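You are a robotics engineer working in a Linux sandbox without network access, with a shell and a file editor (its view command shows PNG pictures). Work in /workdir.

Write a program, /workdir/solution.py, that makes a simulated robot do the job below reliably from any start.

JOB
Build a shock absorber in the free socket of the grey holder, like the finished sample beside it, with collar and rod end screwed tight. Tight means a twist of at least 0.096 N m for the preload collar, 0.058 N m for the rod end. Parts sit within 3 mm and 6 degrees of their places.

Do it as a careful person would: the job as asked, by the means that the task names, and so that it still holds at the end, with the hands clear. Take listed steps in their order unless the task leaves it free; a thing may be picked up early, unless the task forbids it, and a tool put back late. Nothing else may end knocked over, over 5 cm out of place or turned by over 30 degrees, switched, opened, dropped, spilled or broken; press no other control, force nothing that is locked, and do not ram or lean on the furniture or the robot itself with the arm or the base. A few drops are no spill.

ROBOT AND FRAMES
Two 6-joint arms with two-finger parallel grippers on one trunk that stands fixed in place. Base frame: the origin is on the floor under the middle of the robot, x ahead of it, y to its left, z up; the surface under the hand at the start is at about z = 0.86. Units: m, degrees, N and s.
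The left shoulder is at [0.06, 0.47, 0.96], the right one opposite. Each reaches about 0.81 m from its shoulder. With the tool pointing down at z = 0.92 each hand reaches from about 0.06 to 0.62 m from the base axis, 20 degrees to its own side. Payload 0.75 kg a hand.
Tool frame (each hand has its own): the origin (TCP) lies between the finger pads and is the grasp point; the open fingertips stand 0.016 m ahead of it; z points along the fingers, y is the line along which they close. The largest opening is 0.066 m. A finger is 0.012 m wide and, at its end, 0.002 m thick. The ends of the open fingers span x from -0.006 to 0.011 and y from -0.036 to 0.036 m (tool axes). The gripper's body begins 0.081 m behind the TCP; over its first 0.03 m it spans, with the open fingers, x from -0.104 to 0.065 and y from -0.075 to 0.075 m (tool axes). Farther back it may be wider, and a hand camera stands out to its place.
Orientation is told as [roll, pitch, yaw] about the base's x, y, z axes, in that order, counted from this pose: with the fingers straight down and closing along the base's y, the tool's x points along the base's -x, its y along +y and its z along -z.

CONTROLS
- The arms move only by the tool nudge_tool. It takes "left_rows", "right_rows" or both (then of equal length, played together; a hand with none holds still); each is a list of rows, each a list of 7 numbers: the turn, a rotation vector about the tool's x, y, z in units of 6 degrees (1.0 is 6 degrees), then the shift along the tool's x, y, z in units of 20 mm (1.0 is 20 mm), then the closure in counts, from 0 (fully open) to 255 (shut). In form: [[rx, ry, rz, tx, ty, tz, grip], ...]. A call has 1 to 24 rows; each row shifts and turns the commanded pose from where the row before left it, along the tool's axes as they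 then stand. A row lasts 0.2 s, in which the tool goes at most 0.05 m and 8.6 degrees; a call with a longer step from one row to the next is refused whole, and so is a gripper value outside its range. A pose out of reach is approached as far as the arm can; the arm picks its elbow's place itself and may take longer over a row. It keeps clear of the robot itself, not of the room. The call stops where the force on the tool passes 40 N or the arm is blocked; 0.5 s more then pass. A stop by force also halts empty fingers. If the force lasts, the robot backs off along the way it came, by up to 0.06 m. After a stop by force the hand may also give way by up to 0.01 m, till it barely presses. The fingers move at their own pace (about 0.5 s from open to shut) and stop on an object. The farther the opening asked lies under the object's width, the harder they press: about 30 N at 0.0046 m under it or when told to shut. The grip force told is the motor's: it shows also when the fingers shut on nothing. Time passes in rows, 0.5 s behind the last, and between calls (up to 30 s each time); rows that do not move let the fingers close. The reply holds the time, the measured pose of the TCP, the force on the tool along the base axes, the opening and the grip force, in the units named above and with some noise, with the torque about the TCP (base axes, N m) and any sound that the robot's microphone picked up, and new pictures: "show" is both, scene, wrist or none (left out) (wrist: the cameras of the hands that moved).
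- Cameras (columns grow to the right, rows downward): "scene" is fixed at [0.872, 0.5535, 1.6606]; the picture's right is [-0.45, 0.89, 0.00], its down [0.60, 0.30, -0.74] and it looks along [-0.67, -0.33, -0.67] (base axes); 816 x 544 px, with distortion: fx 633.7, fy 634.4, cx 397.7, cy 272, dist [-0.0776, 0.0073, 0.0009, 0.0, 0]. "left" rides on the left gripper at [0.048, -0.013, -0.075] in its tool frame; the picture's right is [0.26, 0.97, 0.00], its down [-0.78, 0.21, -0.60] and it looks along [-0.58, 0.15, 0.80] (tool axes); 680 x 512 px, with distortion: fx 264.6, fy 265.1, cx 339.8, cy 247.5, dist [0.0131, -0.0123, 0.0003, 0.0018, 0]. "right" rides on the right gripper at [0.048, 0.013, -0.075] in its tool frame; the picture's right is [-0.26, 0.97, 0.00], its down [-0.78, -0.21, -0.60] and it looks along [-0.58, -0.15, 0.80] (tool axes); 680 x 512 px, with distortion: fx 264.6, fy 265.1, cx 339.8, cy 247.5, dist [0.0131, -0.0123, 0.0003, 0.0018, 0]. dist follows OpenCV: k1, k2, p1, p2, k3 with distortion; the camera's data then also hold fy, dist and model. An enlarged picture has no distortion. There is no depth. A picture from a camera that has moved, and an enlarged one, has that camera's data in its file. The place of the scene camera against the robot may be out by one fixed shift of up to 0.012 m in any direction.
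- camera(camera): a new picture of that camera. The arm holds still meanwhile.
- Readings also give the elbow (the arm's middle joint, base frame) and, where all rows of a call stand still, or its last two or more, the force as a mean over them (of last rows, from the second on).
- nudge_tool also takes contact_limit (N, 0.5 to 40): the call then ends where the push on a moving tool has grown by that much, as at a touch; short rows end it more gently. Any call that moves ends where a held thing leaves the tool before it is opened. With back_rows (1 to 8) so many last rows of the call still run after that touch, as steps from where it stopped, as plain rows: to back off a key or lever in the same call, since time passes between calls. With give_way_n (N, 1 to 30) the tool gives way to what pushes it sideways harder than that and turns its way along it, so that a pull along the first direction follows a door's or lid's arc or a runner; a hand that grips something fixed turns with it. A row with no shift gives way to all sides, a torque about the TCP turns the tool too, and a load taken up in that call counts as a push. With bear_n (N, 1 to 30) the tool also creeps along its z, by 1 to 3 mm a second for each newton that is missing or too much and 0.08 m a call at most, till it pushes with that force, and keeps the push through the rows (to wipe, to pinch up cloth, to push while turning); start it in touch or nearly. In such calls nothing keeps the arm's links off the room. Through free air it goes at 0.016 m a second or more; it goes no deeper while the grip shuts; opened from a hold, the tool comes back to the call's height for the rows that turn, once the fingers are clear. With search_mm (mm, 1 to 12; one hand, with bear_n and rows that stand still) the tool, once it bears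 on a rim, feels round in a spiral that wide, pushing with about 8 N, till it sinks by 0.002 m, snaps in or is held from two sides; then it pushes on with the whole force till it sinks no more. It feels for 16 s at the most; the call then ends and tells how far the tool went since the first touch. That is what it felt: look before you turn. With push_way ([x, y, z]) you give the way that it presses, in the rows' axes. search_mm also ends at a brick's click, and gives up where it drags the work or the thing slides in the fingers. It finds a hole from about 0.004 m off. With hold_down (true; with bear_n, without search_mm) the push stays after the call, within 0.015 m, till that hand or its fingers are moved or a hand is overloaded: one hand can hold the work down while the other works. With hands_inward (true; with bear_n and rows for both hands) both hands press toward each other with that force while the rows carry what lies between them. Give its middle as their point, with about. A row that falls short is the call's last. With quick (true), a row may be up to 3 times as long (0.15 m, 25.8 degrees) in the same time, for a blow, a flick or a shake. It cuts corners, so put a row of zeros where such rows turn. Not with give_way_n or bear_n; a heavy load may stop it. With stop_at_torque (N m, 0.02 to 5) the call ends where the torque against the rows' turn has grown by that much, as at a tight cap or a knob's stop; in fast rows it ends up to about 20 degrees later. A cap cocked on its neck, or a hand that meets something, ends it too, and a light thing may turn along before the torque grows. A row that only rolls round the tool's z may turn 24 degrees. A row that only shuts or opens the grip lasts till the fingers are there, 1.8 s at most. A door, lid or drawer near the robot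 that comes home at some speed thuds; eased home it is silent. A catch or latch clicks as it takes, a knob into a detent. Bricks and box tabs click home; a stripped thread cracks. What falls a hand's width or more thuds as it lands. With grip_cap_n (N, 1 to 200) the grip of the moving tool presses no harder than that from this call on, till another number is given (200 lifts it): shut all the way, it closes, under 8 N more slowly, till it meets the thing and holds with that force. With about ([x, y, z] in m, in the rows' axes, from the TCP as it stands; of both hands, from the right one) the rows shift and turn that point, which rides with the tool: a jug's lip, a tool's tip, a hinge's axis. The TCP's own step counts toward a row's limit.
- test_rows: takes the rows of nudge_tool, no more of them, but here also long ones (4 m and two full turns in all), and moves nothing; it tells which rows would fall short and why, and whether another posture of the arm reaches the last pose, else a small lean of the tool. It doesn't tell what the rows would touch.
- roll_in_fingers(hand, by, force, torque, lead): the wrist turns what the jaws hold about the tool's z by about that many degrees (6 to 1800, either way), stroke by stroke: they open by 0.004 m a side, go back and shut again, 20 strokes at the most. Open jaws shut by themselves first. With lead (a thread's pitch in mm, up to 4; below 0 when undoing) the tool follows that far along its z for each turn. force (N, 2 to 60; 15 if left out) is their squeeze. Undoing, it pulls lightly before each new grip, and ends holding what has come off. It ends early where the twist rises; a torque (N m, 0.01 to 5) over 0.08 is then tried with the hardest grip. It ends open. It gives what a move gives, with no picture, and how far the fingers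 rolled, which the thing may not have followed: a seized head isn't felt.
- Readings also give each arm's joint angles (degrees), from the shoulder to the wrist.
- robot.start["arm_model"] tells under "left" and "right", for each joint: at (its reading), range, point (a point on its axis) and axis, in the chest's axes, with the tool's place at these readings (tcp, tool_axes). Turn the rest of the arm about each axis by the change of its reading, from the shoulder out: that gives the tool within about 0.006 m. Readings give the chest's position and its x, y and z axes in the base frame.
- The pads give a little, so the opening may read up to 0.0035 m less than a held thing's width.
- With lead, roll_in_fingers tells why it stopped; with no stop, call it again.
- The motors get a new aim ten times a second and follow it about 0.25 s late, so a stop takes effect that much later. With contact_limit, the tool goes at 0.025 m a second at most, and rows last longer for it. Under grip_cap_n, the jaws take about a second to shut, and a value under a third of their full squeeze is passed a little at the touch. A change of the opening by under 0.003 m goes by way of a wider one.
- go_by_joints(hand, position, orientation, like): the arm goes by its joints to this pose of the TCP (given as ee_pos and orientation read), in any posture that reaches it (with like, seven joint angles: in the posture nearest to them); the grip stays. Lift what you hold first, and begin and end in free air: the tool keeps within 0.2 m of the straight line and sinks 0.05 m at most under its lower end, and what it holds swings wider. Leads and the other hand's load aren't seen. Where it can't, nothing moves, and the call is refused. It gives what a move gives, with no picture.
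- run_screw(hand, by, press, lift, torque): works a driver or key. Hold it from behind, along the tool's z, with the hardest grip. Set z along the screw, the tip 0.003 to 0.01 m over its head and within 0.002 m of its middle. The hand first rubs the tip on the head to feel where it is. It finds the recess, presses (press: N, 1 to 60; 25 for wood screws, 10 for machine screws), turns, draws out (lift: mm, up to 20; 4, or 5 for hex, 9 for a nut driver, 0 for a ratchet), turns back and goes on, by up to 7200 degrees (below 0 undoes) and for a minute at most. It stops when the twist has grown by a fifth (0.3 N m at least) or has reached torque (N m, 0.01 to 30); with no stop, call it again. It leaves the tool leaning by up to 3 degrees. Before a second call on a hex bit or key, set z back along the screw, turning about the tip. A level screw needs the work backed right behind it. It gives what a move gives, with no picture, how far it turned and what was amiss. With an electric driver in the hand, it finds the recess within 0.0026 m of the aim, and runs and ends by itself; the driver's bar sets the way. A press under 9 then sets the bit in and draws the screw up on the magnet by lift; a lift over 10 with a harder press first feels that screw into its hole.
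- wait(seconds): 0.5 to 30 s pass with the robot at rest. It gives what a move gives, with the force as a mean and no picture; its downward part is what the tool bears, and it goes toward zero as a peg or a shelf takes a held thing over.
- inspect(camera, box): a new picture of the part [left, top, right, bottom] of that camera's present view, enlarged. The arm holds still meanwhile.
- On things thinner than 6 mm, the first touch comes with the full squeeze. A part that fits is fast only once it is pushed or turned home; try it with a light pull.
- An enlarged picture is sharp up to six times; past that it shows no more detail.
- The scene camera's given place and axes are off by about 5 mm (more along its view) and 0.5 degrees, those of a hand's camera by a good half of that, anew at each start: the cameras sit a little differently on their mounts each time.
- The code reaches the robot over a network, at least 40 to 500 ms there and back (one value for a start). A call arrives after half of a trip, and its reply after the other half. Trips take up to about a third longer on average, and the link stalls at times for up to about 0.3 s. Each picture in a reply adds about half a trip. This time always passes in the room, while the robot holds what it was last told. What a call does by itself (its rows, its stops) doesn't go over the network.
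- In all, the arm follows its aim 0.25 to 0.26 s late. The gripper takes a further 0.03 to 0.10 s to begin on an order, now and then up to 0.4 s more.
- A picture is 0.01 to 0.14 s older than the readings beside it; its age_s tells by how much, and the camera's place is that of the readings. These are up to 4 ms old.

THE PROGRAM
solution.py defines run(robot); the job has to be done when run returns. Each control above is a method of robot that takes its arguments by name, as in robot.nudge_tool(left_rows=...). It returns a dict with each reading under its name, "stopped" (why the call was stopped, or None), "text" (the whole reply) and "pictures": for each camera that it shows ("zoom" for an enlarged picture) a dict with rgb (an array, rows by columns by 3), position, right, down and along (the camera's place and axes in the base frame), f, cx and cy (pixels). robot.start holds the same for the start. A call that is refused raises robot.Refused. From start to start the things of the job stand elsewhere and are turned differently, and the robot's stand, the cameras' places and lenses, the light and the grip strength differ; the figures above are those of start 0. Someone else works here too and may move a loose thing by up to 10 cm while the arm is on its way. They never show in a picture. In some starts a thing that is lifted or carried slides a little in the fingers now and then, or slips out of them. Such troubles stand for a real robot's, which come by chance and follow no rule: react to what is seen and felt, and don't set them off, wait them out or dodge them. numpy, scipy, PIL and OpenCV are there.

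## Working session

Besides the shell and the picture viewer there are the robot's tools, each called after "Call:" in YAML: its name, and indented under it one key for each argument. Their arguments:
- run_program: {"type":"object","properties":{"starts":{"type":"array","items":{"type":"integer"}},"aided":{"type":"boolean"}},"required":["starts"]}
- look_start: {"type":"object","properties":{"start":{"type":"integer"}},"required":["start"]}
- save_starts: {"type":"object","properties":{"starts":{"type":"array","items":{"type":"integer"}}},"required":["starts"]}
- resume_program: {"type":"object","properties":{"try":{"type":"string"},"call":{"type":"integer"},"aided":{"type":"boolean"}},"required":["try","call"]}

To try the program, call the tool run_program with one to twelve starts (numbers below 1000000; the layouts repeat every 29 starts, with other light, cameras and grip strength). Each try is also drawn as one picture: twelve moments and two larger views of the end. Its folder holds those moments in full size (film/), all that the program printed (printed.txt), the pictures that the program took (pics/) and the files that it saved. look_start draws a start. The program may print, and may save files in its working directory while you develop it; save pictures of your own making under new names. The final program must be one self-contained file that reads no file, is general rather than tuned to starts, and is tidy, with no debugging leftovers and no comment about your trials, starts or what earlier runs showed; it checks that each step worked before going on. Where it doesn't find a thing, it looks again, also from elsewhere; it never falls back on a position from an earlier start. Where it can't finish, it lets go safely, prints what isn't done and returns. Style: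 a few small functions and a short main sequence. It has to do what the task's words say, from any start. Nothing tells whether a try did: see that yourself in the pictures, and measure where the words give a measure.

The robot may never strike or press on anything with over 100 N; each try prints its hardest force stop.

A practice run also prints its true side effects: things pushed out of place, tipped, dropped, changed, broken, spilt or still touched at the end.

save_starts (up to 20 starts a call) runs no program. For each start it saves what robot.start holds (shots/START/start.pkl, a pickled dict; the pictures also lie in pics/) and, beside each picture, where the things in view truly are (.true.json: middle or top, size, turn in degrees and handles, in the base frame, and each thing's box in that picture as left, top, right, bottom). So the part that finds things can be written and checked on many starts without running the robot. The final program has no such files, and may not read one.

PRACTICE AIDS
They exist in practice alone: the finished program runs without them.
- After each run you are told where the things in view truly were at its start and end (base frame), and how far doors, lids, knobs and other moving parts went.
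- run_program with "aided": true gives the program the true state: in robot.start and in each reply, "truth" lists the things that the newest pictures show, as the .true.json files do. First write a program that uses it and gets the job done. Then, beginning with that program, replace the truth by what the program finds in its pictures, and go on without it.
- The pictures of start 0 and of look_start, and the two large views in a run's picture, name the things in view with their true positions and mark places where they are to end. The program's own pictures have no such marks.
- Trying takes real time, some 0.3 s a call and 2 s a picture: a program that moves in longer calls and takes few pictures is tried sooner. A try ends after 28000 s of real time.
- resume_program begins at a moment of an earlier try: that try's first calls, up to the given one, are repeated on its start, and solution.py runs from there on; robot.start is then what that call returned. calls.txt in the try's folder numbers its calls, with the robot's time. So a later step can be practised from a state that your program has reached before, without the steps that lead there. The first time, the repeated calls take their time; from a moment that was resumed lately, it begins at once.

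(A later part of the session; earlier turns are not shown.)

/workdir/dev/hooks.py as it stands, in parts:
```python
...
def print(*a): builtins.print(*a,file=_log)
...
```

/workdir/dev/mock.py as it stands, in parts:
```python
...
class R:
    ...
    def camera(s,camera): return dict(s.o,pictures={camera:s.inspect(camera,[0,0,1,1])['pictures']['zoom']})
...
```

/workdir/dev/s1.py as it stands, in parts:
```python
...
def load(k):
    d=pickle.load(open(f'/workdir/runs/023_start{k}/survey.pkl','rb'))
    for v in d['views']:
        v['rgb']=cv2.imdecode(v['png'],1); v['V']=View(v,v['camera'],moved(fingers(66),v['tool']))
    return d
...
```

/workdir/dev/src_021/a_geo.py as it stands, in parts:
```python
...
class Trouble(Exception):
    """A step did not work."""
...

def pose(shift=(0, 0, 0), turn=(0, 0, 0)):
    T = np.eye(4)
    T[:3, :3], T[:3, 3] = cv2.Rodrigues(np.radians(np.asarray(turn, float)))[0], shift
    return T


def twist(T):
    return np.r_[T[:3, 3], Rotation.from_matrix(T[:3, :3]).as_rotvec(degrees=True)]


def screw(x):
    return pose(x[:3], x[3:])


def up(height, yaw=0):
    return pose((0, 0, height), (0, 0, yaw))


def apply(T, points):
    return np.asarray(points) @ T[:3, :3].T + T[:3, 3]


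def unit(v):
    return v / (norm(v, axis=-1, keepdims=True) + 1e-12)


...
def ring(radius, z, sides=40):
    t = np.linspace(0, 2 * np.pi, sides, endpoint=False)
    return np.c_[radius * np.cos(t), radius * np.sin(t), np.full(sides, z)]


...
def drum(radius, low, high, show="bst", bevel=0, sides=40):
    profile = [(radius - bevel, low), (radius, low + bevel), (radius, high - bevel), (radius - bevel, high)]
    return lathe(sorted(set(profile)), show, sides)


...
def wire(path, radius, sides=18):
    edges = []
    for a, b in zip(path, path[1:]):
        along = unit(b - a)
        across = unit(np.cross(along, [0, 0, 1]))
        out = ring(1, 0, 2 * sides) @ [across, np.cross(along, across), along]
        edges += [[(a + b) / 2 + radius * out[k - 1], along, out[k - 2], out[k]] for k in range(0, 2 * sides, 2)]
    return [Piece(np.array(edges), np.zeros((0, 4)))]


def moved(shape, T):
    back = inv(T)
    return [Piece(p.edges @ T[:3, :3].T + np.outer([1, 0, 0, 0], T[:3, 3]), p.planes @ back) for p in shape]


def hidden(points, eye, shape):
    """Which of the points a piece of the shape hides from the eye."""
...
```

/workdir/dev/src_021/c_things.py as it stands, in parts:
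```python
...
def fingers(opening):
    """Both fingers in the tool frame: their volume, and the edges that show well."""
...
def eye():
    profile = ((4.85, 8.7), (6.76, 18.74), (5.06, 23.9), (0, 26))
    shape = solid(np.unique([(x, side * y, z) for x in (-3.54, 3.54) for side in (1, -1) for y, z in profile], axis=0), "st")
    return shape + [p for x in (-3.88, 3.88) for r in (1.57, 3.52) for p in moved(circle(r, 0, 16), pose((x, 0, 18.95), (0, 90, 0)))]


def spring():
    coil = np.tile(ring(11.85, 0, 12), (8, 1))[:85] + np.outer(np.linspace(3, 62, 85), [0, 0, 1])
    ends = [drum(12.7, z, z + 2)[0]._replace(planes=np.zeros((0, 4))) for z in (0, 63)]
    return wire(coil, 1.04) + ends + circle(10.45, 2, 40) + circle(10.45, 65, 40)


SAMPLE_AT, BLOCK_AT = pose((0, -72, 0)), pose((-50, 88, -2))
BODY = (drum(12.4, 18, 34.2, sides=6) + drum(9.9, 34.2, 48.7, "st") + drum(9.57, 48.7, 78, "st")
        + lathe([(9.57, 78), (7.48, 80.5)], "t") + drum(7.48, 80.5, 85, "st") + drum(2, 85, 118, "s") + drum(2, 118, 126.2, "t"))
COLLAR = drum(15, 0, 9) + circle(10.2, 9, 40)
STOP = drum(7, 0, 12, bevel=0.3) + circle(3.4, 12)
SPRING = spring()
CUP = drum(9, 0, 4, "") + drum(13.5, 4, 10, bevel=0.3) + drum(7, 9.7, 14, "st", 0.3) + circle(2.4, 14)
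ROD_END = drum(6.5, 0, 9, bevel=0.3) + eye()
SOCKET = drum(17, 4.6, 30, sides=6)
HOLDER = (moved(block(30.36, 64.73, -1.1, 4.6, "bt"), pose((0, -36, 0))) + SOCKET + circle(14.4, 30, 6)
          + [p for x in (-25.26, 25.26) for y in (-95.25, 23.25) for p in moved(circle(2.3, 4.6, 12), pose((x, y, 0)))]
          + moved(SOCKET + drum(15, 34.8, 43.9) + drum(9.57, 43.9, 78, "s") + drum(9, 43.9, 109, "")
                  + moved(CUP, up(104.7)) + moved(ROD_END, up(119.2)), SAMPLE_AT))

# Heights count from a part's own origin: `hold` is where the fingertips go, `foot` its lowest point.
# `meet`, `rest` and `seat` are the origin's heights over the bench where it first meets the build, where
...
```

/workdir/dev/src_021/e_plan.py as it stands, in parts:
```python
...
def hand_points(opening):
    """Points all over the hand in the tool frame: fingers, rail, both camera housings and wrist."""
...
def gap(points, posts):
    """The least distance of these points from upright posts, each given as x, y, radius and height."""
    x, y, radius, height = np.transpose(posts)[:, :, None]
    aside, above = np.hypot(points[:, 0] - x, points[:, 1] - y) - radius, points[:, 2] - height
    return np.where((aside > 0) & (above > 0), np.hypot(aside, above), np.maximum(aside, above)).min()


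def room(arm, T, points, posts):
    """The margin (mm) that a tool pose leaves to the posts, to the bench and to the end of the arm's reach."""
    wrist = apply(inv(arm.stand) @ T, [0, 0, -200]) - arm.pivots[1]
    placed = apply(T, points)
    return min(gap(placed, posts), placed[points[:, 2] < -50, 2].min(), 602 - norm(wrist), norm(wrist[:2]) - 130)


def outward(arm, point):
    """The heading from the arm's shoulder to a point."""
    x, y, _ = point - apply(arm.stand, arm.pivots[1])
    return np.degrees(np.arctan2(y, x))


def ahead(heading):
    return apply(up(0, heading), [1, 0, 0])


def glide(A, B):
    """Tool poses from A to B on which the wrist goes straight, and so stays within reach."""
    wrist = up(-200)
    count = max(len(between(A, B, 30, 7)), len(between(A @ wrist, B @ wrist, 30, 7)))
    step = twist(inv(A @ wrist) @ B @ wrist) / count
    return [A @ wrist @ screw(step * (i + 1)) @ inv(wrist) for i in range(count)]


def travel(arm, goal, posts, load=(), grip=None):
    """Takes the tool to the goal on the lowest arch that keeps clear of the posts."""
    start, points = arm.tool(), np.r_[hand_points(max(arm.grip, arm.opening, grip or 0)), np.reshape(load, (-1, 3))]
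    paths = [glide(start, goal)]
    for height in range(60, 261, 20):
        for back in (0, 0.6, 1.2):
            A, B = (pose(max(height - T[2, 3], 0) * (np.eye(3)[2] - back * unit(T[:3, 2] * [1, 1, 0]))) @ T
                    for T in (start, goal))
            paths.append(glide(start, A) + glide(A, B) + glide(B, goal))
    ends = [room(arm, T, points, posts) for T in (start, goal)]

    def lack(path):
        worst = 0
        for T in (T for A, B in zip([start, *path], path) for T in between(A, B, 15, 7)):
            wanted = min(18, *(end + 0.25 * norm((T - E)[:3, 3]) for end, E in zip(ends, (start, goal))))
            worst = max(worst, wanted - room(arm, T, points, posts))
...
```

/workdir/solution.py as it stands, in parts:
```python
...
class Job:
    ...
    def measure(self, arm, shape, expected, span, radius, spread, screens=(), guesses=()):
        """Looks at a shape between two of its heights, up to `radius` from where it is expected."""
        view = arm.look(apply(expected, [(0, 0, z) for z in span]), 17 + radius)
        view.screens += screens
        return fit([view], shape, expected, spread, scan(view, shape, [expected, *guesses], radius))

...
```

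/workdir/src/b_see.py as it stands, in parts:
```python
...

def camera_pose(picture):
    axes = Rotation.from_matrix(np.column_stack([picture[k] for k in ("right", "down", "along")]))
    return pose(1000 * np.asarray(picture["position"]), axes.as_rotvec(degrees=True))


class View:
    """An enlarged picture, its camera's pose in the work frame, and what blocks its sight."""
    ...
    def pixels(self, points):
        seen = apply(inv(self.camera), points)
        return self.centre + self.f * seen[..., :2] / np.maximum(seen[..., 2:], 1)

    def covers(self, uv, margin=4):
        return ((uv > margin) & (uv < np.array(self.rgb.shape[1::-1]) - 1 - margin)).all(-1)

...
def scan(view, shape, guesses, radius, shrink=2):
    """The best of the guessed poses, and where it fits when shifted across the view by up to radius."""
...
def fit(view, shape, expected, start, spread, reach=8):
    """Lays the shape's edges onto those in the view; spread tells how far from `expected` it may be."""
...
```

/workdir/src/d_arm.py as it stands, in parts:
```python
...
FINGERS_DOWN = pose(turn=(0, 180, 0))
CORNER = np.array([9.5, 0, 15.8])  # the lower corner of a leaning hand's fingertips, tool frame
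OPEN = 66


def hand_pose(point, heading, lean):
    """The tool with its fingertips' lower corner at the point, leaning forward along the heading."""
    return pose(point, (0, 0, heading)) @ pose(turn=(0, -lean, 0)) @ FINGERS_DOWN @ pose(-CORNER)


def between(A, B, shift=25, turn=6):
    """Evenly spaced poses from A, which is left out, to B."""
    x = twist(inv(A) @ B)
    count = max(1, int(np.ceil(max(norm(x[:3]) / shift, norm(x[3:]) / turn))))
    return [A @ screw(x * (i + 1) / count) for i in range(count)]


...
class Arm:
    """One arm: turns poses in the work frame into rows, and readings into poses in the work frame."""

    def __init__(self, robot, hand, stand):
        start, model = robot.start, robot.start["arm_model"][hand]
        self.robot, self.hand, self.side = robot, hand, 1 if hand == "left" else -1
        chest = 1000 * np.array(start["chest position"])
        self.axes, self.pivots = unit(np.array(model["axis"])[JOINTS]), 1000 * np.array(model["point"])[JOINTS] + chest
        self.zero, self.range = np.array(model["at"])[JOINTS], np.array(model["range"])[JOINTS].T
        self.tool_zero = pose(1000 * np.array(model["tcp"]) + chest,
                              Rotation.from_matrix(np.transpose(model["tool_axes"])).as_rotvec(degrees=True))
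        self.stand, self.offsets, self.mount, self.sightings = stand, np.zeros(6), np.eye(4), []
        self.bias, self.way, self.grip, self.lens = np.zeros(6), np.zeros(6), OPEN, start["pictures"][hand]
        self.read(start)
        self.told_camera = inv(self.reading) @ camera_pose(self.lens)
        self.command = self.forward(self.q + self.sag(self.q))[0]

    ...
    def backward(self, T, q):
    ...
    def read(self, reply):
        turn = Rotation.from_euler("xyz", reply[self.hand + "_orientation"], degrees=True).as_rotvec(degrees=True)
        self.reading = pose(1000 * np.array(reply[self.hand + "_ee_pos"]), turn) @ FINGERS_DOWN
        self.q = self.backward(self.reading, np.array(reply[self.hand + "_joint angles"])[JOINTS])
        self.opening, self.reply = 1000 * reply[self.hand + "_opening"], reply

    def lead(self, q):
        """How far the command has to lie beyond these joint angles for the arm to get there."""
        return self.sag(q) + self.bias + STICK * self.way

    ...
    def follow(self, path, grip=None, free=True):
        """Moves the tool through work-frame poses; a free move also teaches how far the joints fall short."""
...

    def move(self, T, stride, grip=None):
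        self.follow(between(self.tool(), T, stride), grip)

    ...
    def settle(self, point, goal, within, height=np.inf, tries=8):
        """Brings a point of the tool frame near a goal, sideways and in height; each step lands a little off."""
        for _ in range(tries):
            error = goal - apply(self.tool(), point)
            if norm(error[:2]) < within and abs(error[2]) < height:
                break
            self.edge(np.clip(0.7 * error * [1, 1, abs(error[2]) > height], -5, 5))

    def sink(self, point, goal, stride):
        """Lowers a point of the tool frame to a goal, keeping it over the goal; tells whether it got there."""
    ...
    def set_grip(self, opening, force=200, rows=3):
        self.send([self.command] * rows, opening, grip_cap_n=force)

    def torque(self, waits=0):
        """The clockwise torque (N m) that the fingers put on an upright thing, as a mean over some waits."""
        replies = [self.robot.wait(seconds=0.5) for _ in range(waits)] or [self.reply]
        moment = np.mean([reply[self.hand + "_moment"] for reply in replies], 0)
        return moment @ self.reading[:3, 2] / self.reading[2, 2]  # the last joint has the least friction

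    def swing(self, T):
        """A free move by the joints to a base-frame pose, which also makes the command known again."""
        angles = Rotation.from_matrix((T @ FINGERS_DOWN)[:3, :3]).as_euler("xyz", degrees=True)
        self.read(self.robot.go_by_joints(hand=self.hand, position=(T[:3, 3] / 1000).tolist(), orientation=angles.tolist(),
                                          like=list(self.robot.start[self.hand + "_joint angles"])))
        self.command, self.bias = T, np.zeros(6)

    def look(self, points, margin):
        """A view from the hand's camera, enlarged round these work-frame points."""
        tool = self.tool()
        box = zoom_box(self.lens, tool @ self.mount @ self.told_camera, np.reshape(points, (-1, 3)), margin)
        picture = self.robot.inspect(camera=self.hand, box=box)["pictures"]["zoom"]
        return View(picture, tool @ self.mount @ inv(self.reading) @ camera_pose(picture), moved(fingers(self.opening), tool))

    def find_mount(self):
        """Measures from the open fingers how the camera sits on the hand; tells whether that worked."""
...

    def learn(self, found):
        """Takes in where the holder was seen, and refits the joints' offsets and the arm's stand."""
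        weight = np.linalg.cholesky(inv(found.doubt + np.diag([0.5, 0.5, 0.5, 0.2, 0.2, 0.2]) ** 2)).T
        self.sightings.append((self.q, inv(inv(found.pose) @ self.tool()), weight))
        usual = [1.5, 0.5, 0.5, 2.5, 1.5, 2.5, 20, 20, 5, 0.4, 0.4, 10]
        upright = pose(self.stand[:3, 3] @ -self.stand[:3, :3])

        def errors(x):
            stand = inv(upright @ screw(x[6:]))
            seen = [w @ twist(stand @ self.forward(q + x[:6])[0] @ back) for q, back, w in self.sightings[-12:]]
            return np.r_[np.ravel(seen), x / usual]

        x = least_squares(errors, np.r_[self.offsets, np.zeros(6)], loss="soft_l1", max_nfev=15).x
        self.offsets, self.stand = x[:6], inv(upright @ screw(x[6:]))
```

```bash
cd /workdir && python3 - <<'E'
s=open('src/b_see.py').read()
s+='''

def likely_places(view, part, bench):
    """The points of the bench's grid where the view shows a patch of the part's colour and size, best first."""
    def layer(image, z):
        return cv2.remap(image.astype(np.float32), view.pixels(bench + [0, 0, z]).astype(np.float32), None, cv2.INTER_LINEAR)

    def in_sight(points):
        return view.covers(view.pixels(points)) & ~hidden(points, view.camera[:3, 3], view.screens)

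    tint, probes = np.log(view.rgb + 12) @ TINTS.T, bench[::6, ::6].reshape(-1, 3)
    u, v = view.pixels(probes[in_sight(probes)]).astype(int).T
    tint -= np.median(tint[v, u], 0)
    share = tint @ part.tint / norm(part.tint) ** 2
    stray = norm(tint - share[..., None] * part.tint, axis=2) / (0.35 * norm(part.tint) * np.maximum(share, 0.5))
    alike = np.clip(share, 0, 1) * np.exp(-0.5 * (stray ** 2 + np.maximum(share - 1.5, 0) ** 2))
    bare = np.exp(-(norm(tint, axis=2) / 0.15) ** 2)
    layers = np.mean([layer(np.dstack([alike, bare]), z) for z in np.linspace(*part.band, 5)], 0)
    near, far = (cv2.GaussianBlur(layers, (0, 0), size / GRID) for size in (0.3 * part.width, 0.5 * part.width + 12))
    votes = (near[..., 0] - 1.3 * far[..., 0]) * far[..., 1] ** 0.7
    peaks = (votes == cv2.dilate(votes, np.ones((11, 11)))) & (votes > 0.04)
    places = bench[peaks][np.argsort(-votes[peaks])]
    return places[in_sight(places + [0, 0, np.mean(part.band)])]
'''
s=s.replace('''def camera_pose(picture):''','''GRID = 2.5
TINTS = np.array([[0.1, 0.1, 0.1], [1, -1, 0], [0, 1, -1]])  # log RGB to brightness, redness and yellowness


def camera_pose(picture):''')
open('src/b_see.py','w').write(s)

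s=open('src/c_things.py').read()
a=s.index('# Heights count from')
s=s[:a]+'''# Heights count from a part's own origin: `foot` is its lowest point, `hold` where the fingertips go, and
# `band` where it has its `tint` against the bench. `yaws` are the turns at which it looks different.
# `meet`, `rest` and `seat` are the origin's heights over the bench where it first meets the build, where
# it comes to rest by its weight, and where it ends. `torque` (N m) is what it is screwed to.
Part = namedtuple("Part", "name shape tint band yaws width foot height hold squeeze meet rest seat torque")
PARTS = [
    Part("shock body", BODY, (-0.3, 0.17, 0.37), (52, 76), range(-30, 30, 10), 19, 7, 126, 55, 15, 12, 0, 0, 0),
    Part("preload collar", COLLAR, (-0.22, 0.66, 0.46), (3, 9), [0], 30, 0, 9, 3, 10, 80.5, 38.2, 34.2, 0.15),
    Part("bump stop", STOP, (-0.27, 0.95, -0.15), (3, 10), [0], 14, 0, 12, 4, 10, 126.2, 86, 86, 0),
    Part("shock spring", SPRING, (-0.09, 0.02, 0.45), (8, 58), range(-180, 180, 30), 25, 0, 65, 45, 10, 80.5, 43.2, 43.2, 0),
    Part("spring cup", CUP, (-0.3, -0.13, -0.27), (6, 12), [0], 27, 0, 14, 4, 10, 126.2, 104.2, 104.2, 0),
    Part("rod end", ROD_END, (-0.02, -0.08, -0.2), (5, 23), range(-90, 90, 15), 13, 0, 26, 3.5, 12, 126.2, 123.4, 119.2, 0.11)]
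SAMPLE_SPRING = PARTS[3]._replace(tint=(-0.23, 0.07, 0.6), band=(50, 100))
'''
s=s.replace('SAMPLE_AT, BLOCK_AT = pose((0, -72, 0)), pose((-50, 88, -2))','SAMPLE_AT = pose((0, -72, 0))')
open('src/c_things.py','w').write(s)

s=open('src/d_arm.py').read()
s=s.replace('def __init__(self, robot, hand, stand):','def __init__(self, robot, hand):')
s=s.replace('= stand, np.zeros(6), np.eye(4), []','= up(-BENCH), np.zeros(6), np.eye(4), []')
s=s.replace('OPEN = 66\n','OPEN, BENCH = 66, 860\n')
s=s.replace('''def between(A, B''','''def heading_of(T):
    return np.degrees(np.arctan2(-T[0, 1], T[1, 1]))


def between(A, B''')
a=s.index('    def learn(')
s=s[:a]+'''    def measure(self, shape, guesses, span, radius, spread, screens=(), enough=0.5):
        """Looks for a shape near the guessed poses, and farther off if it fits badly there."""
        best = None
        for radius, spread in ((radius, spread), (radius + 10, np.multiply(spread, [4, 4, 3, 2, 2, 1]))):
            view = self.look(apply(guesses[0], [(0, 0, z) for z in span]), 17 + radius, screens)
            found = fit(view, shape, *scan(view, shape, guesses, radius), spread)
            best = found if best is None or found.score > best.score + 0.05 else best
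            if best.score > enough:
                break
        return best

    def see(self, part, guesses, *more, **options):
        turned = [T @ up(0, yaw) for T in guesses for yaw in part.yaws]
        return self.measure(part.shape, turned, (part.foot, part.height), *more, **options)

    def sight(self, radius, screens=()):
        """Looks at the holder to learn where the hand truly is; tells whether it was there."""
        view = self.look([(x, y, z) for x in (-30, 30) for y, z in ((-100, 0), (30, 0), (-72, 140))], 5 + radius / 2, screens)
        ray, doubt = unit(view.camera[:3, 3] - [0, 0, 40]), radius / 20
        guesses = [up(40) @ pose(ray * nearer * doubt, ray * roll * doubt) @ up(-40)
                   for roll in (0, -2, 2, -4, 4) for nearer in (0, -12, 12)]
        found = fit(view, HOLDER, np.eye(4), scan(view, HOLDER, guesses, radius, 3)[1], [30] * 3 + [5] * 3, 12)
        if found.score > 0.5:
            self.learn(inv(found.pose) @ self.tool(), found.doubt)
        return found.score > 0.5

    def learn(self, tool, doubt):
        """Takes in where the tool was seen to be, and refits the joints' offsets and the arm's stand."""
        weight = np.linalg.cholesky(inv(doubt + np.diag([0.5, 0.5, 0.5, 0.2, 0.2, 0.2]) ** 2)).T
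        self.sightings.append((self.q, inv(tool), weight))
        usual = [1.5, 0.5, 0.5, 2.5, 1.5, 2.5, 20, 20, 5, 0.4, 0.4, 10]
        upright = pose([*inv(self.stand)[:2, 3], BENCH])

        def errors(x):
            stand = inv(upright @ screw(x[6:]))
            seen = [w @ twist(stand @ self.forward(q + x[:6])[0] @ back) for q, back, w in self.sightings]
            return np.r_[np.ravel(seen), x / usual]

        x = least_squares(errors, np.r_[self.offsets, np.zeros(6)], loss="soft_l1", max_nfev=15).x
        self.offsets, self.stand = x[:6], inv(upright @ screw(x[6:]))
        local = np.diag([1.2, 1.2, 1.2, 0.35, 0.35, 0.35]) ** 2
        self.stand = screw(local @ inv(local + doubt) @ twist(tool @ inv(self.tool()))) @ self.stand
'''
s=s.replace('def look(self, points, margin):','def look(self, points, margin, screens=()):')
s=s.replace('''        return View(picture, tool @ self.mount @ inv(self.reading) @ camera_pose(picture), moved(fingers(self.opening), tool))''','''        camera = tool @ self.mount @ inv(self.reading) @ camera_pose(picture)
        return View(picture, camera, [*moved(fingers(self.opening), tool), *screens])''')
s=s.replace('''    def move(self, T''','''    def hold_on(self):
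        """Makes the next move go on from the present command without a jump."""
        self.bias = np.clip(self.bias + self.backward(self.command, self.q) - self.q - self.lead(self.q), -2.5, 2.5)

    def move(self, T''')
open('src/d_arm.py','w').write(s)

s=open('src/e_plan.py').read()
a=s.index('def room(')
s=s[:a]+'''def room(arm, T, points, posts):
    """The margin (mm) of a tool pose to the posts and the bench, to the arm's reach and to a straight wrist."""
    tool, placed = inv(arm.stand) @ T, apply(T, points)
    wrist = apply(tool, [0, 0, -200]) - arm.pivots[1]
    slope = np.arcsin(wrist[2] / norm(wrist)) - np.arccos(min(norm(wrist) / 606, 1))
    out = unit(wrist * [1, 1, 0])
    bend = tool[:3, 2] @ (np.sin(slope) * out - np.cos(slope) * UP) + 0.35 * abs(tool[:3, 2] @ np.cross(UP, out))
    return min(gap(placed, posts), placed[points[:, 2] < -50, 2].min(),
               602 - norm(wrist), norm(wrist[:2]) - 130, 90 * (bend - 0.24))


def outward(arm, point):
    """The heading from the arm's shoulder to a point."""
    x, y, _ = point - apply(arm.stand, arm.pivots[1])
    return np.degrees(np.arctan2(y, x))


def ahead(heading):
    return apply(up(0, heading), [1, 0, 0])


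def glide(A, B, stride=30):
    """Tool poses from A to B on which the wrist goes straight and the hand turns by way of facing ahead."""
    wrists, turn = apply(A, [0, 0, -200]), heading_of(B) - heading_of(A)
    shift, tilt = apply(B, [0, 0, -200]) - wrists, twist(inv(A) @ up(0, -turn) @ B)[3:]
    count = int(max(norm(shift) / stride, norm((B - A)[:3, 3]) / stride, (abs(turn) + norm(tilt)) / 7)) + 1
    level = pose(-wrists) @ A @ up(-200)
    return [pose(wrists + t * shift, (0, 0, t * turn)) @ level @ pose(turn=t * tilt) @ up(200)
            for t in np.arange(1, count + 1) / count]


def route(arm, start, goal, posts, points):
    """The shortest way that keeps clear of the posts: out and up, across, down and in."""
    ends = [(T, room(arm, T, points, posts)) for T in (start, goal)]

    def lack(A, B):
        return max(0, *(min(25, *(margin + 0.2 * norm((T - end)[:3, 3]) for end, margin in ends)) - room(arm, T, points, posts)
                        for T in glide(A, B, 15)))

    def exits(T):
        back = unit(T[:3, 2] * [1, 1, 0])
        shifts = {(max(height - T[2, 3], 0), distance) for height in (0, 80, 120, 160, 200, 250) for distance in (0, 50, 110)}
        turns = [pose(rise * UP - distance * back) @ T for rise, distance in shifts]
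        return [(A, lack(T, A), norm((A - T)[:3, 3])) for A in turns]

    choices = [(A, B, max(a, b), near + far + norm((A - B)[:3, 3])) for A, a, near in exits(start) for B, b, far in exits(goal)]
    best = np.inf, None, None, None
    for A, B, worst, length in sorted(choices, key=lambda c: 30 * c[2] + c[3]):
        if 30 * worst + length >= best[0]:
            break
        worst = max(worst, lack(A, B))
        best = min(best, (30 * worst + length, worst, A, B), key=lambda entry: entry[0])
    _, worst, A, B = best
    if worst > 14:
        raise Trouble(f"the {arm.hand} hand has no clear way")
    return glide(start, A) + glide(A, B) + glide(B, goal)
'''
open('src/e_plan.py','w').write(s)
s=open('src/a_geo.py').read()
s=s.replace('''def pose(shift''','''UP = np.array([0, 0, 1.0])


def pose(shift''').replace("np.cross(along, [0, 0, 1])","np.cross(along, UP)")
open('src/a_geo.py','w').write(s)
E
cat > src/f_job.py <<'E'


# ---------------------------------------------------------------- the job

HEADINGS, LEANS = range(-110, 111, 5), range(15, 51, 5)
# Fingertips, heading and lean for the left hand; the right one mirrors them.
LOOKOUTS = [((200, 170, 290), -10, 28), ((330, 330, 270), -60, 35), ((230, 150, 270), -10, 10), ((280, 80, 240), 0, 30)]
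CLOSE_VIEWS = [((-110, 30, 200), -25, 20), ((-130, 110, 185), -55, 35), ((-170, 0, 170), 0, 30),
               ((-150, -60, 180), 15, 25), ((-120, 20, 170), -20, 40)]
SEARCHED = np.stack(np.meshgrid(np.arange(200, 640, GRID), np.arange(-500, 400, GRID), [BENCH]), -1)[:, :, 0]
BUILD_POST, BACK_OF_BENCH = (0, 0, 15, 146), (10075, 0, 10000, 108)

Way = namedtuple("Way", "score margin arm lean take put")


class Job:
    def __init__(self, robot):
        self.arms = [Arm(robot, hand) for hand in ("left", "right")]
        self.fixed = [(0, -72, 16, 146), (0, 0, 17, 31), (0, 0, 40, 8), (0, -72, 40, 8), BACK_OF_BENCH]
        self.places, self.done, self.build, self.axis = {}, [], [], np.eye(4)

    def posts(self, without=None):
        """What stands about besides the build: holder, sample, the back of the bench and the loose parts."""
        return self.fixed + [(*self.places[p.name][:2, 3], max(p.width / 2, 10), p.height)
                             for p in PARTS if p.name in self.places and p is not without]

    def travel(self, arm, goal, load=(), grip=None):
        """Takes a hand to the goal, once the other one is out of the way."""
        self.park(self.arms[arm is self.arms[0]])
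        points = np.r_[hand_points(max(arm.grip, arm.opening, grip or 0)), np.reshape(load, (-1, 3))]
        arm.follow(route(arm, arm.tool(), goal, self.posts() + [BUILD_POST], points), grip)

    def park(self, arm):
        home = pose((250, arm.side * 420, BENCH + 290)) @ FINGERS_DOWN
        if arm.command is not arm.parked:
            if arm.sightings:
                arm.follow(route(arm, arm.tool(), arm.stand @ home, self.posts() + [BUILD_POST], hand_points(OPEN)))
            arm.swing(home)
            arm.parked = arm.command

    def look_out(self, arm, point, heading, lean):
        """Goes to a lookout, which is given in the base frame with its height over the bench."""
        self.travel(arm, arm.stand @ up(BENCH) @ hand_pose(np.multiply(point, [1, arm.side, 1]), arm.side * heading, lean), grip=OPEN)

    def look_close(self, arm, point, heading, lean):
        self.travel(arm, hand_pose(np.multiply(point, [1, arm.side, 1]) - [0, 20, 0], arm.side * heading, lean), grip=OPEN)

    def find_holder(self, arm):
        """Puts the arm's work frame on the holder, which it knows by the sample's spring."""
        for lookout in LOOKOUTS:
            self.look_out(arm, *lookout)
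            stand = arm.stand
            for place in likely_places(arm.look(SEARCHED[::20, ::20] - [0, 0, BENCH], 0), SAMPLE_SPRING, apply(stand, SEARCHED))[:3]:
                arm.stand = SAMPLE_AT @ pose(-place) @ stand
                if arm.sight(45):
                    return
            arm.stand = stand
        raise Trouble("the holder is not to be seen")

    def calibrate(self, arm):
        """Learns how the camera sits on the hand, where the holder is, and how far the arm's readings err."""
        for point, heading, _ in LOOKOUTS:
            self.look_out(arm, point, heading, 0)
            if arm.find_mount():
                break
        self.find_holder(arm)
        for view in CLOSE_VIEWS:
            self.look_close(arm, *view)
            arm.sight(25)
        if len(arm.sightings) < 3:
            raise Trouble("the holder is not seen well enough")

    def survey(self):
        """Looks over the bench from one lookout after the other, until it knows where all loose parts are."""
        for lookout, arm in ((lookout, arm) for lookout in LOOKOUTS for arm in self.arms[::-1]):
            missing = [part for part in PARTS if part.name not in [*self.places, *self.done]]
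            if not missing:
                return
            self.look_out(arm, *lookout)
            arm.sight(15, self.build)
            bench = apply(arm.stand, SEARCHED) * [1, 1, 0]
            tall = moved(drum(19, 0, 150), SAMPLE_AT) + drum(19, 0, 150 if self.build else 32)
            view = arm.look(bench[::20, ::20], 0, tall)
            for part in missing:
                places = [place for place in likely_places(view, part, bench) if gap(place[None], self.posts()) > 0]
                for place in places[:3]:
                    found = arm.see(part, [pose(place)], 20, [15, 15, 1.5, 0.3, 0.3, 10], enough=0)
                    if found.score > 0.45:
                        self.places[part.name] = pose(found.pose[:3, 3] * [1, 1, 0], (0, 0, twist(found.pose)[5]))
                        break

    def clear(self, part):
        """The least height at which the part passes over the build."""
        return 126.2 if self.build else 30 - part.foot

    def plan(self, part, source, spot=None):
        """The way with the most room to take the part at the source and set it on the build, or at a spot."""
        points, loose = hand_points(part.width + 18), self.posts(part)
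        goal, heights = (np.zeros(3), (part.seat, self.clear(part) + 20)) if spot is None else (spot, (0, 30))
        ways = []
        for arm, lean in ((arm, lean) for arm in self.arms for lean in LEANS):
            def merit(place, heights, heading, posts):
                margin = min(room(arm, hand_pose(place + (part.hold + z) * UP, heading, lean), points, posts) for z in heights)
                aside = abs(heading - outward(arm, place))
                return min(margin, 16, 3 * margin - 20) - 0.04 * aside - max(aside - 110, 0), margin

            takes = {h: merit(source[:3, 3], (0, 35), h, loose + [BUILD_POST]) for h in HEADINGS}
            puts = {h: merit(goal, heights, h, loose + [BUILD_POST] * (spot is not None)) for h in HEADINGS}
            for take in HEADINGS:
                put = take - 5 * round(twist(source)[5] / 5) if part.shape is BODY else max(puts, key=puts.get)
                if put in puts:
                    (a, at_source), (b, at_goal) = takes[take], puts[put]
                    ways.append(Way(a + b - 0.15 * abs(lean - 30), min(at_source, at_goal), arm, lean, take, put))
        return max(ways, key=lambda way: way.score)

    def pick(self, part, way):
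        """Takes the part off the bench; tells how it lies in the tool frame."""
        arm, forward, place = way.arm, ahead(way.take), self.places[part.name]

        def grasp(above=0):
            spot = apply(place, part.hold * UP) + (0.5 if part.height < 30 else 4) * forward
            return hand_pose(spot + above * (UP - 0.5 * forward), way.take, way.lean)

        def find(radius, spread):
            found = arm.see(part, [place], radius, spread)
            if found.score < 0.42:
                self.places.clear()
                raise Trouble(f"the {part.name} is not where it was seen")
            self.places[part.name] = found.pose
            if norm((found.pose - place)[:2, 3]) > 15:
                raise Trouble(f"the {part.name} has moved")
            return found.pose

        self.travel(arm, grasp(35), grip=OPEN)
        place = find(10, [5, 5, 1.5, 0.3, 0.3, 10])
        arm.move(grasp(8), 10, part.width + 18)
        place = find(2, [2, 2, 1, 0.3, 0.3, 3])
        arm.sink(CORNER, apply(grasp(), CORNER), 4)
        arm.settle(CORNER, apply(grasp(), CORNER), 1.2, tries=2)
        arm.set_grip(0, part.squeeze, 7)
        held = inv(arm.tool()) @ self.places.pop(part.name)
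        held[1, 3] -= apply(held, part.hold * UP)[1]
        if part.shape is BODY and len(self.fixed) == 5:
            self.fixed.append((*place[:2, 3], 29, 26))  # its block stays behind
        arm.move(up(40) @ arm.tool(), 8)
        return self.in_hand(arm, part, held)

    def in_hand(self, arm, part, held, screens=()):
        """How the part lies in the tool frame; it may have slid or swung between the pads."""
        if arm.opening < part.width / 3:
            raise Trouble(f"the {part.name} is not in the hand")
        tool = arm.tool()
        found = arm.see(part, [tool @ held], 2, [1.5, 1.5, 1.5, 2, 2, 10], screens, enough=0)
        if found.score < 0.55:
            swung = [tool @ up(10) @ pose(turn=(0, angle, 0)) @ up(-10) @ held for angle in sorted(range(-30, 31, 6), key=abs)]
            other = arm.see(part, swung, 12, [5, 2, 5, 8, 8, 10], screens, enough=0)
            found = other if other.score > found.score + 0.05 else found
        return inv(tool) @ found.pose if found.score > 0.3 else held

    def carry(self, arm, part, held, goal):
        self.travel(arm, goal, apply(held, np.r_[ring(part.width / 2, part.foot, 8), ring(part.width / 2, part.height, 8)]))

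    def let_go(self, arm, part):
        arm.set_grip(part.width + 14)
        arm.move(pose(12 * UP - 25 * ahead(heading_of(arm.tool()))) @ arm.tool(), 8)

    def lay_down(self, part, way, held, spot):
        """Stands the part on the bench."""
        self.carry(way.arm, part, held, upright(pose(spot + 30 * UP), held, way.put, way.lean))
        held = self.in_hand(way.arm, part, held)
        way.arm.move(upright(pose(spot + 12 * UP), held, way.put, way.lean), 6)
        way.arm.sink(apply(held, part.foot * UP), spot - 2 * UP, 4)
        self.let_go(way.arm, part)
        self.places[part.name] = pose(spot)

    def find_axis(self, arm, screens=()):
        """Measures how the build, or else the empty socket, stands."""
        shape, span = (self.build, (45, 126)) if self.build else (HOLDER, (0, 45))
        found = arm.measure(shape, [self.axis], span, 2, [1.2, 1.2, 0.8, 0.7, 0.7, 2], screens, 0.42)
        if found.score > 0.3:
            self.axis = found.pose

    def set_in(self, part, way, held):
        """Brings the part over the build, lowers it to where it rests and lets go."""
        arm = way.arm

        def over(height):
            T = self.axis @ up(self.clear(part) + height)
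            if part.shape is BODY:
                return T @ up(0, 60 * round(twist(hand_pose((0, 0, 0), way.put, way.lean) @ held)[5] / 60)) @ inv(held)
            return upright(T, held, way.put, way.lean)

        def spot(height):
            return apply(self.axis, (height + part.foot) * UP)

        self.carry(arm, part, held, pose(-60 * ahead(way.put)) @ over(20))
        held = self.in_hand(arm, part, held)
        if arm.sight(15, self.build + moved(part.shape, arm.tool() @ held)):
            self.axis = np.eye(4)
        for _ in range(4):
            arm.move(over(20), 10)
            arm.move(over(7), 3)
            held = self.in_hand(arm, part, held)
            self.find_axis(arm, moved(part.shape, arm.tool() @ held))
            foot = apply(held, part.foot * UP)
            arm.sink(foot, spot(part.meet + 2.5), 7)
            arm.settle(foot, spot(part.meet), 0.5)
            if arm.sink(foot, spot(max(part.meet - 4, part.rest - 1)), 2.5):
                arm.sink(foot, spot(part.rest), 7)
            held = self.in_hand(arm, part, held, moved(self.build or SOCKET, self.axis))
            if (inv(self.axis) @ arm.tool() @ held)[2, 3] < part.rest + 2.5:
                return self.let_go(arm, part)
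        raise Trouble(f"the {part.name} does not go on")

    def seated(self, arm, part, height):
        """How the part sits on the build, which is to be near this height."""
        if self.build:
            self.find_axis(arm, moved(drum(part.width / 2, part.foot, part.height), self.axis @ up(height)))
        found = arm.see(part, [self.axis @ up(height + z) for z in (0, -3, 3)], 2, [1, 1, 3, 1, 1, 10],
                        moved(self.build, self.axis), enough=0.45)
        where = inv(self.axis) @ found.pose
        if found.score < 0.35 or norm(where[:2, 3]) > 3 or not part.seat - 2.5 < where[2, 3] < part.rest + 2.5:
            raise Trouble(f"the {part.name} is not seen in its place")
        return where

    def plan_turns(self, part, height):
        """The arm, lean and headings for a long clockwise stroke round the build."""
        points, posts = hand_points(part.width + 14), [p for p in self.posts() if p[:2] != (0, 0)]
        strokes = []
        for arm, lean in ((arm, lean) for arm in self.arms for lean in range(20, 56, 5)):
            easiest = outward(arm, np.zeros(3))
            free = [h for h in HEADINGS if room(arm, hand_pose(height * UP, h, lean), points, posts) > 9]
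            for run in np.split(free, np.flatnonzero(np.diff(free) > 5) + 1):
                strokes += [(min(first - last, 105) - 0.8 * abs(lean - 35) - 0.3 * max(first - easiest, easiest - last),
                             (arm, lean, first, last)) for first in run for last in run if first > last + 15]
        if not strokes:
            raise Trouble(f"there is no room to turn the {part.name}")
        return max(strokes, key=lambda entry: entry[0])[1]

    def tighten(self, part, where):
        """Screws the part down stroke by stroke, until it is on its seat and withstands its torque."""
        hold, opening = (0.5 if part.shape is COLLAR else 10), part.width + 14
        arm, lean, first, last = self.plan_turns(part, part.seat + hold)

        def spot():
            return apply(self.axis, (where[2, 3] + hold) * UP)

        def arc(start, end, lower=0):
            return [hand_pose(spot() - lower * UP, h, lean) for h in np.linspace(start, end, int(abs(end - start) / 7) + 2)]

        def stroke(start):
            """Turns in short stages, as a stuck part would roll the fingers off; tells how far, and if it stuck."""
            stages = np.linspace(start, last, int((start - last) / 36) + 2)
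            for a, b in zip(stages, stages[1:]):
                arm.follow(arc(a, b, 1), free=False)
                idle = np.median(torques)
                torques.append(arm.torque())
                if torques[-1] - idle > 0.6 * part.torque and arm.torque(4) - idle > part.torque:
                    return b, True
            return last, False

        heading, torques, tight = (first + last) / 2, [0.02] * 3, 0
        self.travel(arm, pose(20 * UP - 40 * ahead(heading)) @ hand_pose(spot(), heading, lean), grip=opening)
        if arm.sight(15, self.build + moved(part.shape, where)):
            self.axis = np.eye(4)
        where = self.seated(arm, part, where[2, 3])
        arm.move(hand_pose(spot(), heading, lean), 6)
        try:
            for count in range(1, 121):
                square = first - (first - twist(self.axis @ where)[5]) % 90
                start = square if part.shape is ROD_END and square > last + 30 else first
                arm.follow(arc(heading, start))
                arm.settle(CORNER, spot(), 2, 1.8, 3)
                arm.hold_on()
                arm.set_grip(0)
                gripped = arm.opening > part.width / 3
                heading, stuck = stroke(start)
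                arm.follow(arc(heading, heading), opening, free=False)
                where = where @ up(0, heading - start)
                if stuck or count % 3 == 0 or not gripped:
                    where = self.seated(arm, part, where[2, 3])
                tight += gripped and stuck and where[2, 3] < part.seat + 1
                if tight == 3:
                    return where
            raise Trouble(f"the {part.name} does not get tight")
        finally:
            self.let_go(arm, part)

    def bring(self, part):
        """Takes the part from the bench to the build; tells which arm did."""
        way = self.plan(part, self.places[part.name])
        if way.margin < 0:
            raise Trouble(f"there is no room to take the {part.name}")
        self.set_in(part, way, self.pick(part, way))
        return way.arm

    def mount(self, part):
        """Puts one part in its place, with a fresh look and a new try after any trouble."""
        for attempt in range(7):
            try:
                if part.name not in self.places:
                    self.survey()
                if part.name in self.places:
                    arm = self.bring(part)
                else:
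                    arm = self.arms[attempt % 2]
                    self.look_close(arm, *CLOSE_VIEWS[attempt % 5])
                where = self.seated(arm, part, part.rest)
                if part.torque:
                    where = self.tighten(part, where)
                self.build = self.build + moved(part.shape, where if self.build else np.eye(4))
                return self.done.append(part.name)
            except Trouble as trouble:
                reason = trouble
        raise reason


def upright(T, held, heading, lean):
    """The tool pose that holds a part at pose T, turned about its axis to suit this heading and lean."""
    x, y, _ = (hand_pose((0, 0, 0), heading, lean) @ held)[:3, 0]
    return T @ up(0, np.degrees(np.arctan2(y, x))) @ inv(held)
E
sed -i 's/self.bias, self.way, self.grip, self.lens = np.zeros(6), np.zeros(6), OPEN, start\["pictures"\]\[hand\]/self.bias, self.way, self.grip, self.lens = np.zeros(6), np.zeros(6), OPEN, start["pictures"][hand]\n        self.parked = None/' src/d_arm.py
cat > dev/p1.py <<'E'
exec(open('lib.py').read())
S0=pickle.load(open('/workdir/shots/0/start.pkl','rb'))
class R: start=S0
def layout(k):
    t={}
    for c in('scene','left','right'):
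        try: t.update({x['name']:x for x in json.load(open(f'/workdir/shots/{k}/pics/000_{c}.true.json'))['things']})
        except Exception: pass
    s=1000*np.array(t['shock body']['centre'])+[50,-88,0]; s[2]=860
    return s,{p.name:pose((1000*np.array(t[p.name]['centre'])-s)*[1,1,0]) for p in PARTS}
def make(k):
    s,pl=layout(k); job=Job(R); job.places=pl
    for a in job.arms: a.stand=pose(-s)
    return job,s
if __name__=='__main__':
  for k in range(29):
    job,s=make(k); out=[]; t0=time.time()
    for p in PARTS:
        w=job.plan(p,job.places[p.name]); pl=job.places.pop(p.name)
        if p.shape is BODY: job.fixed.append((*pl[:2,3],29,26))
        job.build=BODY
        out.append(f"{w.arm.hand[0]}{w.lean} {w.take}>{w.put} m{w.margin:.0f}")
        if p.torque:
            try: a,l,f,la=job.plan_turns(p,p.seat+(.5 if p.shape is COLLAR else 10)); out.append(f"[{a.hand[0]}{l} {f}..{la}]")
            except Trouble: out.append('[NONE]')
    print(k,s[:2].astype(int),' | '.join(out))
E
cd dev && time python3 p1.py
```

```text
0 [425 -80] l35 -55>-55 m24 | r30 65>-15 m9 | [l35 -15..-80] | r15 30>0 m8 | r30 65>-15 m16 | l35 -30>-55 m10 | r30 40>50 m16 | [r35 100..-5]
1 [ 475 -130] r30 -15>-15 m16 | r30 30>-15 m9 | [l55 -25..-80] | r40 0>10 m16 | r30 60>-15 m16 | r30 0>5 m16 | r30 55>50 m16 | [r35 90..-15]
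2 [475  70] l30 -40>-40 m24 | l30 -60>-45 m9 | [l35 -5..-80] | l45 5>-50 m16 | r50 5>25 m5 | l30 -55>-45 m17 | r50 10>25 m14 | [l35 10..-95]
3 [425 -30] l30 -55>-55 m24 | l35 -60>-55 m9 | [l35 -5..-80] | l30 -45>-55 m18 | r40 10>-5 m17 | l30 -65>-55 m28 | r25 45>50 m18 | [r35 105..0]
4 [475  20] l30 -45>-45 m24 | l50 -20>-70 m9 | [l30 -15..-80] | l30 -40>-45 m16 | l30 -55>-45 m17 | r45 -10>10 m16 | r35 5>25 m15 | [l35 5..-100]
5 [425  20] l30 -50>-50 m24 | l30 -60>-50 m9 | [l30 -15..-80] | l30 -45>-50 m16 | l30 -45>-50 m29 | l30 -70>-50 m16 | r30 0>55 m16 | [r35 105..0]
6 [425  20] l30 -50>-50 m24 | l30 -60>-50 m9 | [l35 -5..-75] | r35 15>10 m17 | l30 -40>-50 m23 | l25 -60>-50 m17 | r30 5>55 m16 | [r35 105..0]
7 [425  20] l30 -50>-50 m24 | l35 -20>-50 m9 | [l35 -5..-80] | l30 -60>-50 m16 | l30 -65>-50 m35 | l35 -35>-50 m11 | l40 -15>-50 m17 | [r35 105..0]
8 [425  20] l30 -50>-50 m24 | l30 -65>-50 m9 | [l35 -5..-80] | l30 -65>-50 m29 | l30 -45>-50 m21 | l30 -10>-50 m17 | r30 60>55 m16 | [r35 105..0]
9 [425 -30] l30 -55>-55 m24 | l30 -65>-55 m9 | [l35 -5..-75] | l30 -45>-55 m16 | l35 -45>-55 m21 | l30 -40>-55 m16 | r40 75>20 m17 | [r35 105..0]
10 [475 -80] l40 -50>-50 m19 | r30 50>-15 m9 | [l40 -20..-80] | r30 50>5 m17 | r35 10>-10 m16 | r30 60>5 m16 | r30 35>50 m16 | [r35 95..-10]
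11 [475 -30] l30 -50>-50 m20 | l35 -70>-50 m9 | [l30 -30..-80] | l35 -35>-50 m9 | l40 -55>-50 m21 | l35 15>-50 m13 | r30 55>50 m16 | [r35 100..-5]
12 [425  70] l30 -45>-45 m24 | r50 10>10 m9 | [l35 -5..-80] | l30 -65>-50 m25 | l30 -55>-50 m20 | l30 -55>-50 m16 | l30 -65>-50 m26 | [l35 5..-100]
13 [475 -80] l40 -50>-50 m19 | r30 30>-15 m9 | [l40 -20..-80] | r30 50>5 m18 | r35 60>-10 m17 | r30 40>5 m16 | r30 10>50 m15 | [r35 95..-10]
14 [425 -30] l30 -55>-55 m24 | l30 -70>-55 m9 | [l35 -5..-80] | l30 -70>-55 m16 | l35 -50>-55 m17 | l35 -20>-55 m17 | r25 55>50 m16 | [r35 105..0]
15 [425 -80] l35 -55>-55 m24 | r35 65>-5 m9 | [l35 -15..-80] | l40 -65>-55 m17 | r30 65>-15 m16 | l40 -65>-55 m28 | r25 20>45 m17 | [r35 100..-5]
16 [ 425 -130] l45 -70>-70 m16 | r30 60>-15 m9 | [r30 -15..-80] | r30 30>5 m17 | r30 50>-15 m16 | r30 65>5 m16 | r25 25>45 m18 | [r35 95..-10]
17 [525 -80] r40 0>0 m14 | r35 70>-5 m9 | [l45 -35..-70] | r30 20>5 m13 | r40 65>-5 m17 | r30 5>5 m16 | r30 20>50 m16 | [r35 90..-15]
18 [425  20] l30 -50>-50 m24 | l30 -45>-50 m9 | [l35 -5..-80] | l30 -65>-50 m20 | l30 -70>-50 m21 | l25 40>-50 m16 | r30 60>55 m16 | [r35 105..0]
19 [475  20] l30 -45>-45 m24 | l35 -50>-45 m9 | [l35 -5..-80] | r40 5>15 m15 | l30 -60>-45 m17 | l30 -50>-45 m17 | l30 -70>-45 m31 | [l35 5..-100]
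20 [475 -30] l30 -50>-50 m20 | l35 -60>-50 m9 | [l35 -5..-80] | r40 45>10 m4 | l40 -60>-50 m17 | l50 5>-50 m15 | l40 -30>-50 m16 | [r35 100..-5]
21 [425 -80] l35 -55>-55 m24 | l35 -65>-55 m9 | [l35 -15..-80] | r30 25>5 m17 | r30 30>-15 m16 | r40 10>5 m18 | r25 30>45 m18 | [r35 100..-5]
22 [ 525 -130] r30 -15>-15 m16 | r30 45>-15 m9 | [r30 -15..-50] | r30 60>5 m18 | r35 45>-10 m17 | r30 55>5 m16 | r45 5>20 m10 | [r35 90..-15]
23 [425 -30] l30 -55>-55 m24 | l45 5>-50 m9 | [l35 -5..-80] | l30 -40>-55 m16 | l35 -70>-55 m29 | l30 -65>-55 m20 | r30 20>50 m15 | [r35 105..0]
24 [525  20] l30 -45>-45 m23 | r50 90>10 m9 | [l35 -5..-80] | l35 -5>-45 m16 | l40 -60>-45 m23 | l40 -40>-45 m10 | r45 75>25 m15 | [l55 10..-95]
25 [475  20] l30 -45>-45 m24 | l30 -60>-45 m9 | [l35 -5..-80] | l30 -60>-45 m17 | l30 -40>-45 m17 | l30 -5>-45 m17 | l35 -45>-45 m22 | [l35 5..-100]
26 [425 -30] l30 -55>-55 m24 | l30 -50>-55 m9 | [l35 -5..-80] | l30 -75>-55 m17 | l35 -70>-55 m29 | l30 -65>-55 m29 | r40 70>20 m15 | [r35 105..0]
27 [475  20] l30 -45>-45 m24 | l30 -10>-45 m9 | [l35 -5..-80] | l30 -30>-45 m14 | l30 -60>-45 m17 | r45 80>10 m16 | l30 -60>-45 m26 | [l35 5..-100]
28 [475 -80] l40 -50>-50 m19 | r30 35>-15 m9 | [l40 -20..-80] | r35 15>10 m13 | r35 55>-10 m17 | r30 10>5 m16 | r30 50>50 m16 | [r35 95..-10]
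real	1m44.406s
user	1m41.500s
sys	0m0.301s
```

```bash
cd /workdir && python3 - <<'E'
s=open('src/f_job.py').read()
s=s.replace('''BUILD_POST, BACK_OF_BENCH = (0, 0, 15, 146), (10075, 0, 10000, 108)
''','''# Posts to keep clear of: the holder and the build, and the back of the bench with its tools and bottles.
HOLDER_POSTS, BUILD_POSTS = [(0, -72, 16, 146), (0, 0, 40, 8), (0, -72, 40, 8)], [(0, 0, 17, 31), (0, 0, 15, 146)]
BACK_POSTS = [(10070, 0, 10000, 36), (130, -120, 60, 108), (130, -270, 65, 75)]
''')
s=s.replace('''        self.fixed = [(0, -72, 16, 146), (0, 0, 17, 31), (0, 0, 40, 8), (0, -72, 40, 8), BACK_OF_BENCH]
        self.places, self.done, self.build, self.axis = {}, [], [], np.eye(4)
''','''        self.places, self.block, self.done, self.build, self.axis = {}, [], [], [], np.eye(4)
''')
s=s.replace('''        """What stands about besides the build: holder, sample, the back of the bench and the loose parts."""
        return self.fixed + [(*self.places[p.name][:2, 3], max(p.width / 2, 10), p.height)
                             for p in PARTS if p.name in self.places and p is not without]
''','''        """What stands about besides the build."""
        loose = [(*self.places[p.name][:2, 3], max(p.width / 2, 10), p.height)
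                 for p in PARTS if p.name in self.places and p is not without]
        return HOLDER_POSTS + BACK_POSTS + self.block + loose
''')
s=s.replace('[BUILD_POST]','BUILD_POSTS')
s=s.replace('''        if part.shape is BODY and len(self.fixed) == 5:
            self.fixed.append((*place[:2, 3], 29, 26))  # its block stays behind
''','')
s=s.replace('''                        self.places[part.name] = pose(found.pose[:3, 3] * [1, 1, 0], (0, 0, twist(found.pose)[5]))
''','''                        self.places[part.name] = pose(found.pose[:3, 3] * [1, 1, 0], (0, 0, twist(found.pose)[5]))
                        self.block = self.block or [(*found.pose[:2, 3], 29, 26)] * (part.shape is BODY)
''')
s=s.replace("gap(place[None], self.posts()) > 0","gap(place[None], self.posts()) > -3")
s=s.replace("[p for p in self.posts() if p[:2] != (0, 0)]","self.posts()")
open('src/f_job.py','w').write(s)
s=open('dev/p1.py').read()
s=s.replace("        if p.shape is BODY: job.fixed.append((*pl[:2,3],29,26))\n","").replace("job.places=pl\n","job.places=pl; job.block=[(-50,88,29,26)]\n")
s=s.replace('''        out.append(f"{w.arm.hand[0]}{w.lean} {w.take}>{w.put} m{w.margin:.0f}")''','''        if w.margin<14 or w.lean>=45 or w.lean<=20: out.append(f"{p.name.split()[-1]} {w.arm.hand[0]}{w.lean} {w.take}>{w.put} m{w.margin:.0f}")''')
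open('dev/p1.py','w').write(s)
E
cd dev && (python3 p1.py > /tmp/p1.txt &) ; cat > p2.py <<'E'
from p1 import *
rng=np.random.default_rng(0); ms=[]
for k in range(29):
  for rep in range(4):
    job,s=make(k); i=1+rep%2; p=PARTS[i]
    for q in PARTS[:i]: job.places.pop(q.name)
    job.build=BODY
    while True:
        a=rng.uniform(0,7); P=job.places[p.name][:3,3]+rng.uniform(50,100)*np.array([np.cos(a),np.sin(a),0])
        if gap(P[None],job.posts(p))>p.width/2+5 and P[0]+s[0]>230: break
    job.places[p.name]=pose(P); w=job.plan(p,job.places[p.name]); ms.append(w.margin)
    if w.margin<10: print(k,s[:2],p.name,P[:2].round(),f"{w.arm.hand[0]}{w.lean} {w.take}>{w.put} m{w.margin:.0f}")
print(np.percentile(ms,[5,10,25,50]))
E
python3 p2.py; sleep 5; cat /tmp/p1.txt
```

```text
0 [425. -80.] bump stop [-49.  35.] l40 -90>-55 m3
4 [475.  20.] preload collar [  24. -129.] r45 70>0 m3
8 [425.  20.] bump stop [ -55. -144.] r30 80>15 m10
10 [475. -80.] bump stop [-8. 73.] r25 -10>5 m2
17 [525. -80.] bump stop [  49. -121.] r40 40>10 m3
19 [475.  20.] preload collar [-69. -78.] l45 -45>-30 m6
24 [525.  20.] preload collar [-146. -289.] r50 -15>10 m9
26 [425. -30.] preload collar [-54.  27.] l40 -70>-55 m2
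27 [475.  20.] bump stop [-28. 126.] l50 -110>-30 m7
28 [475. -80.] preload collar [-69. -67.] r40 20>-10 m7
28 [475. -80.] bump stop [43. 34.] l45 -75>-55 m-1
[ 5.51 10.12 15.25 16.08]
```

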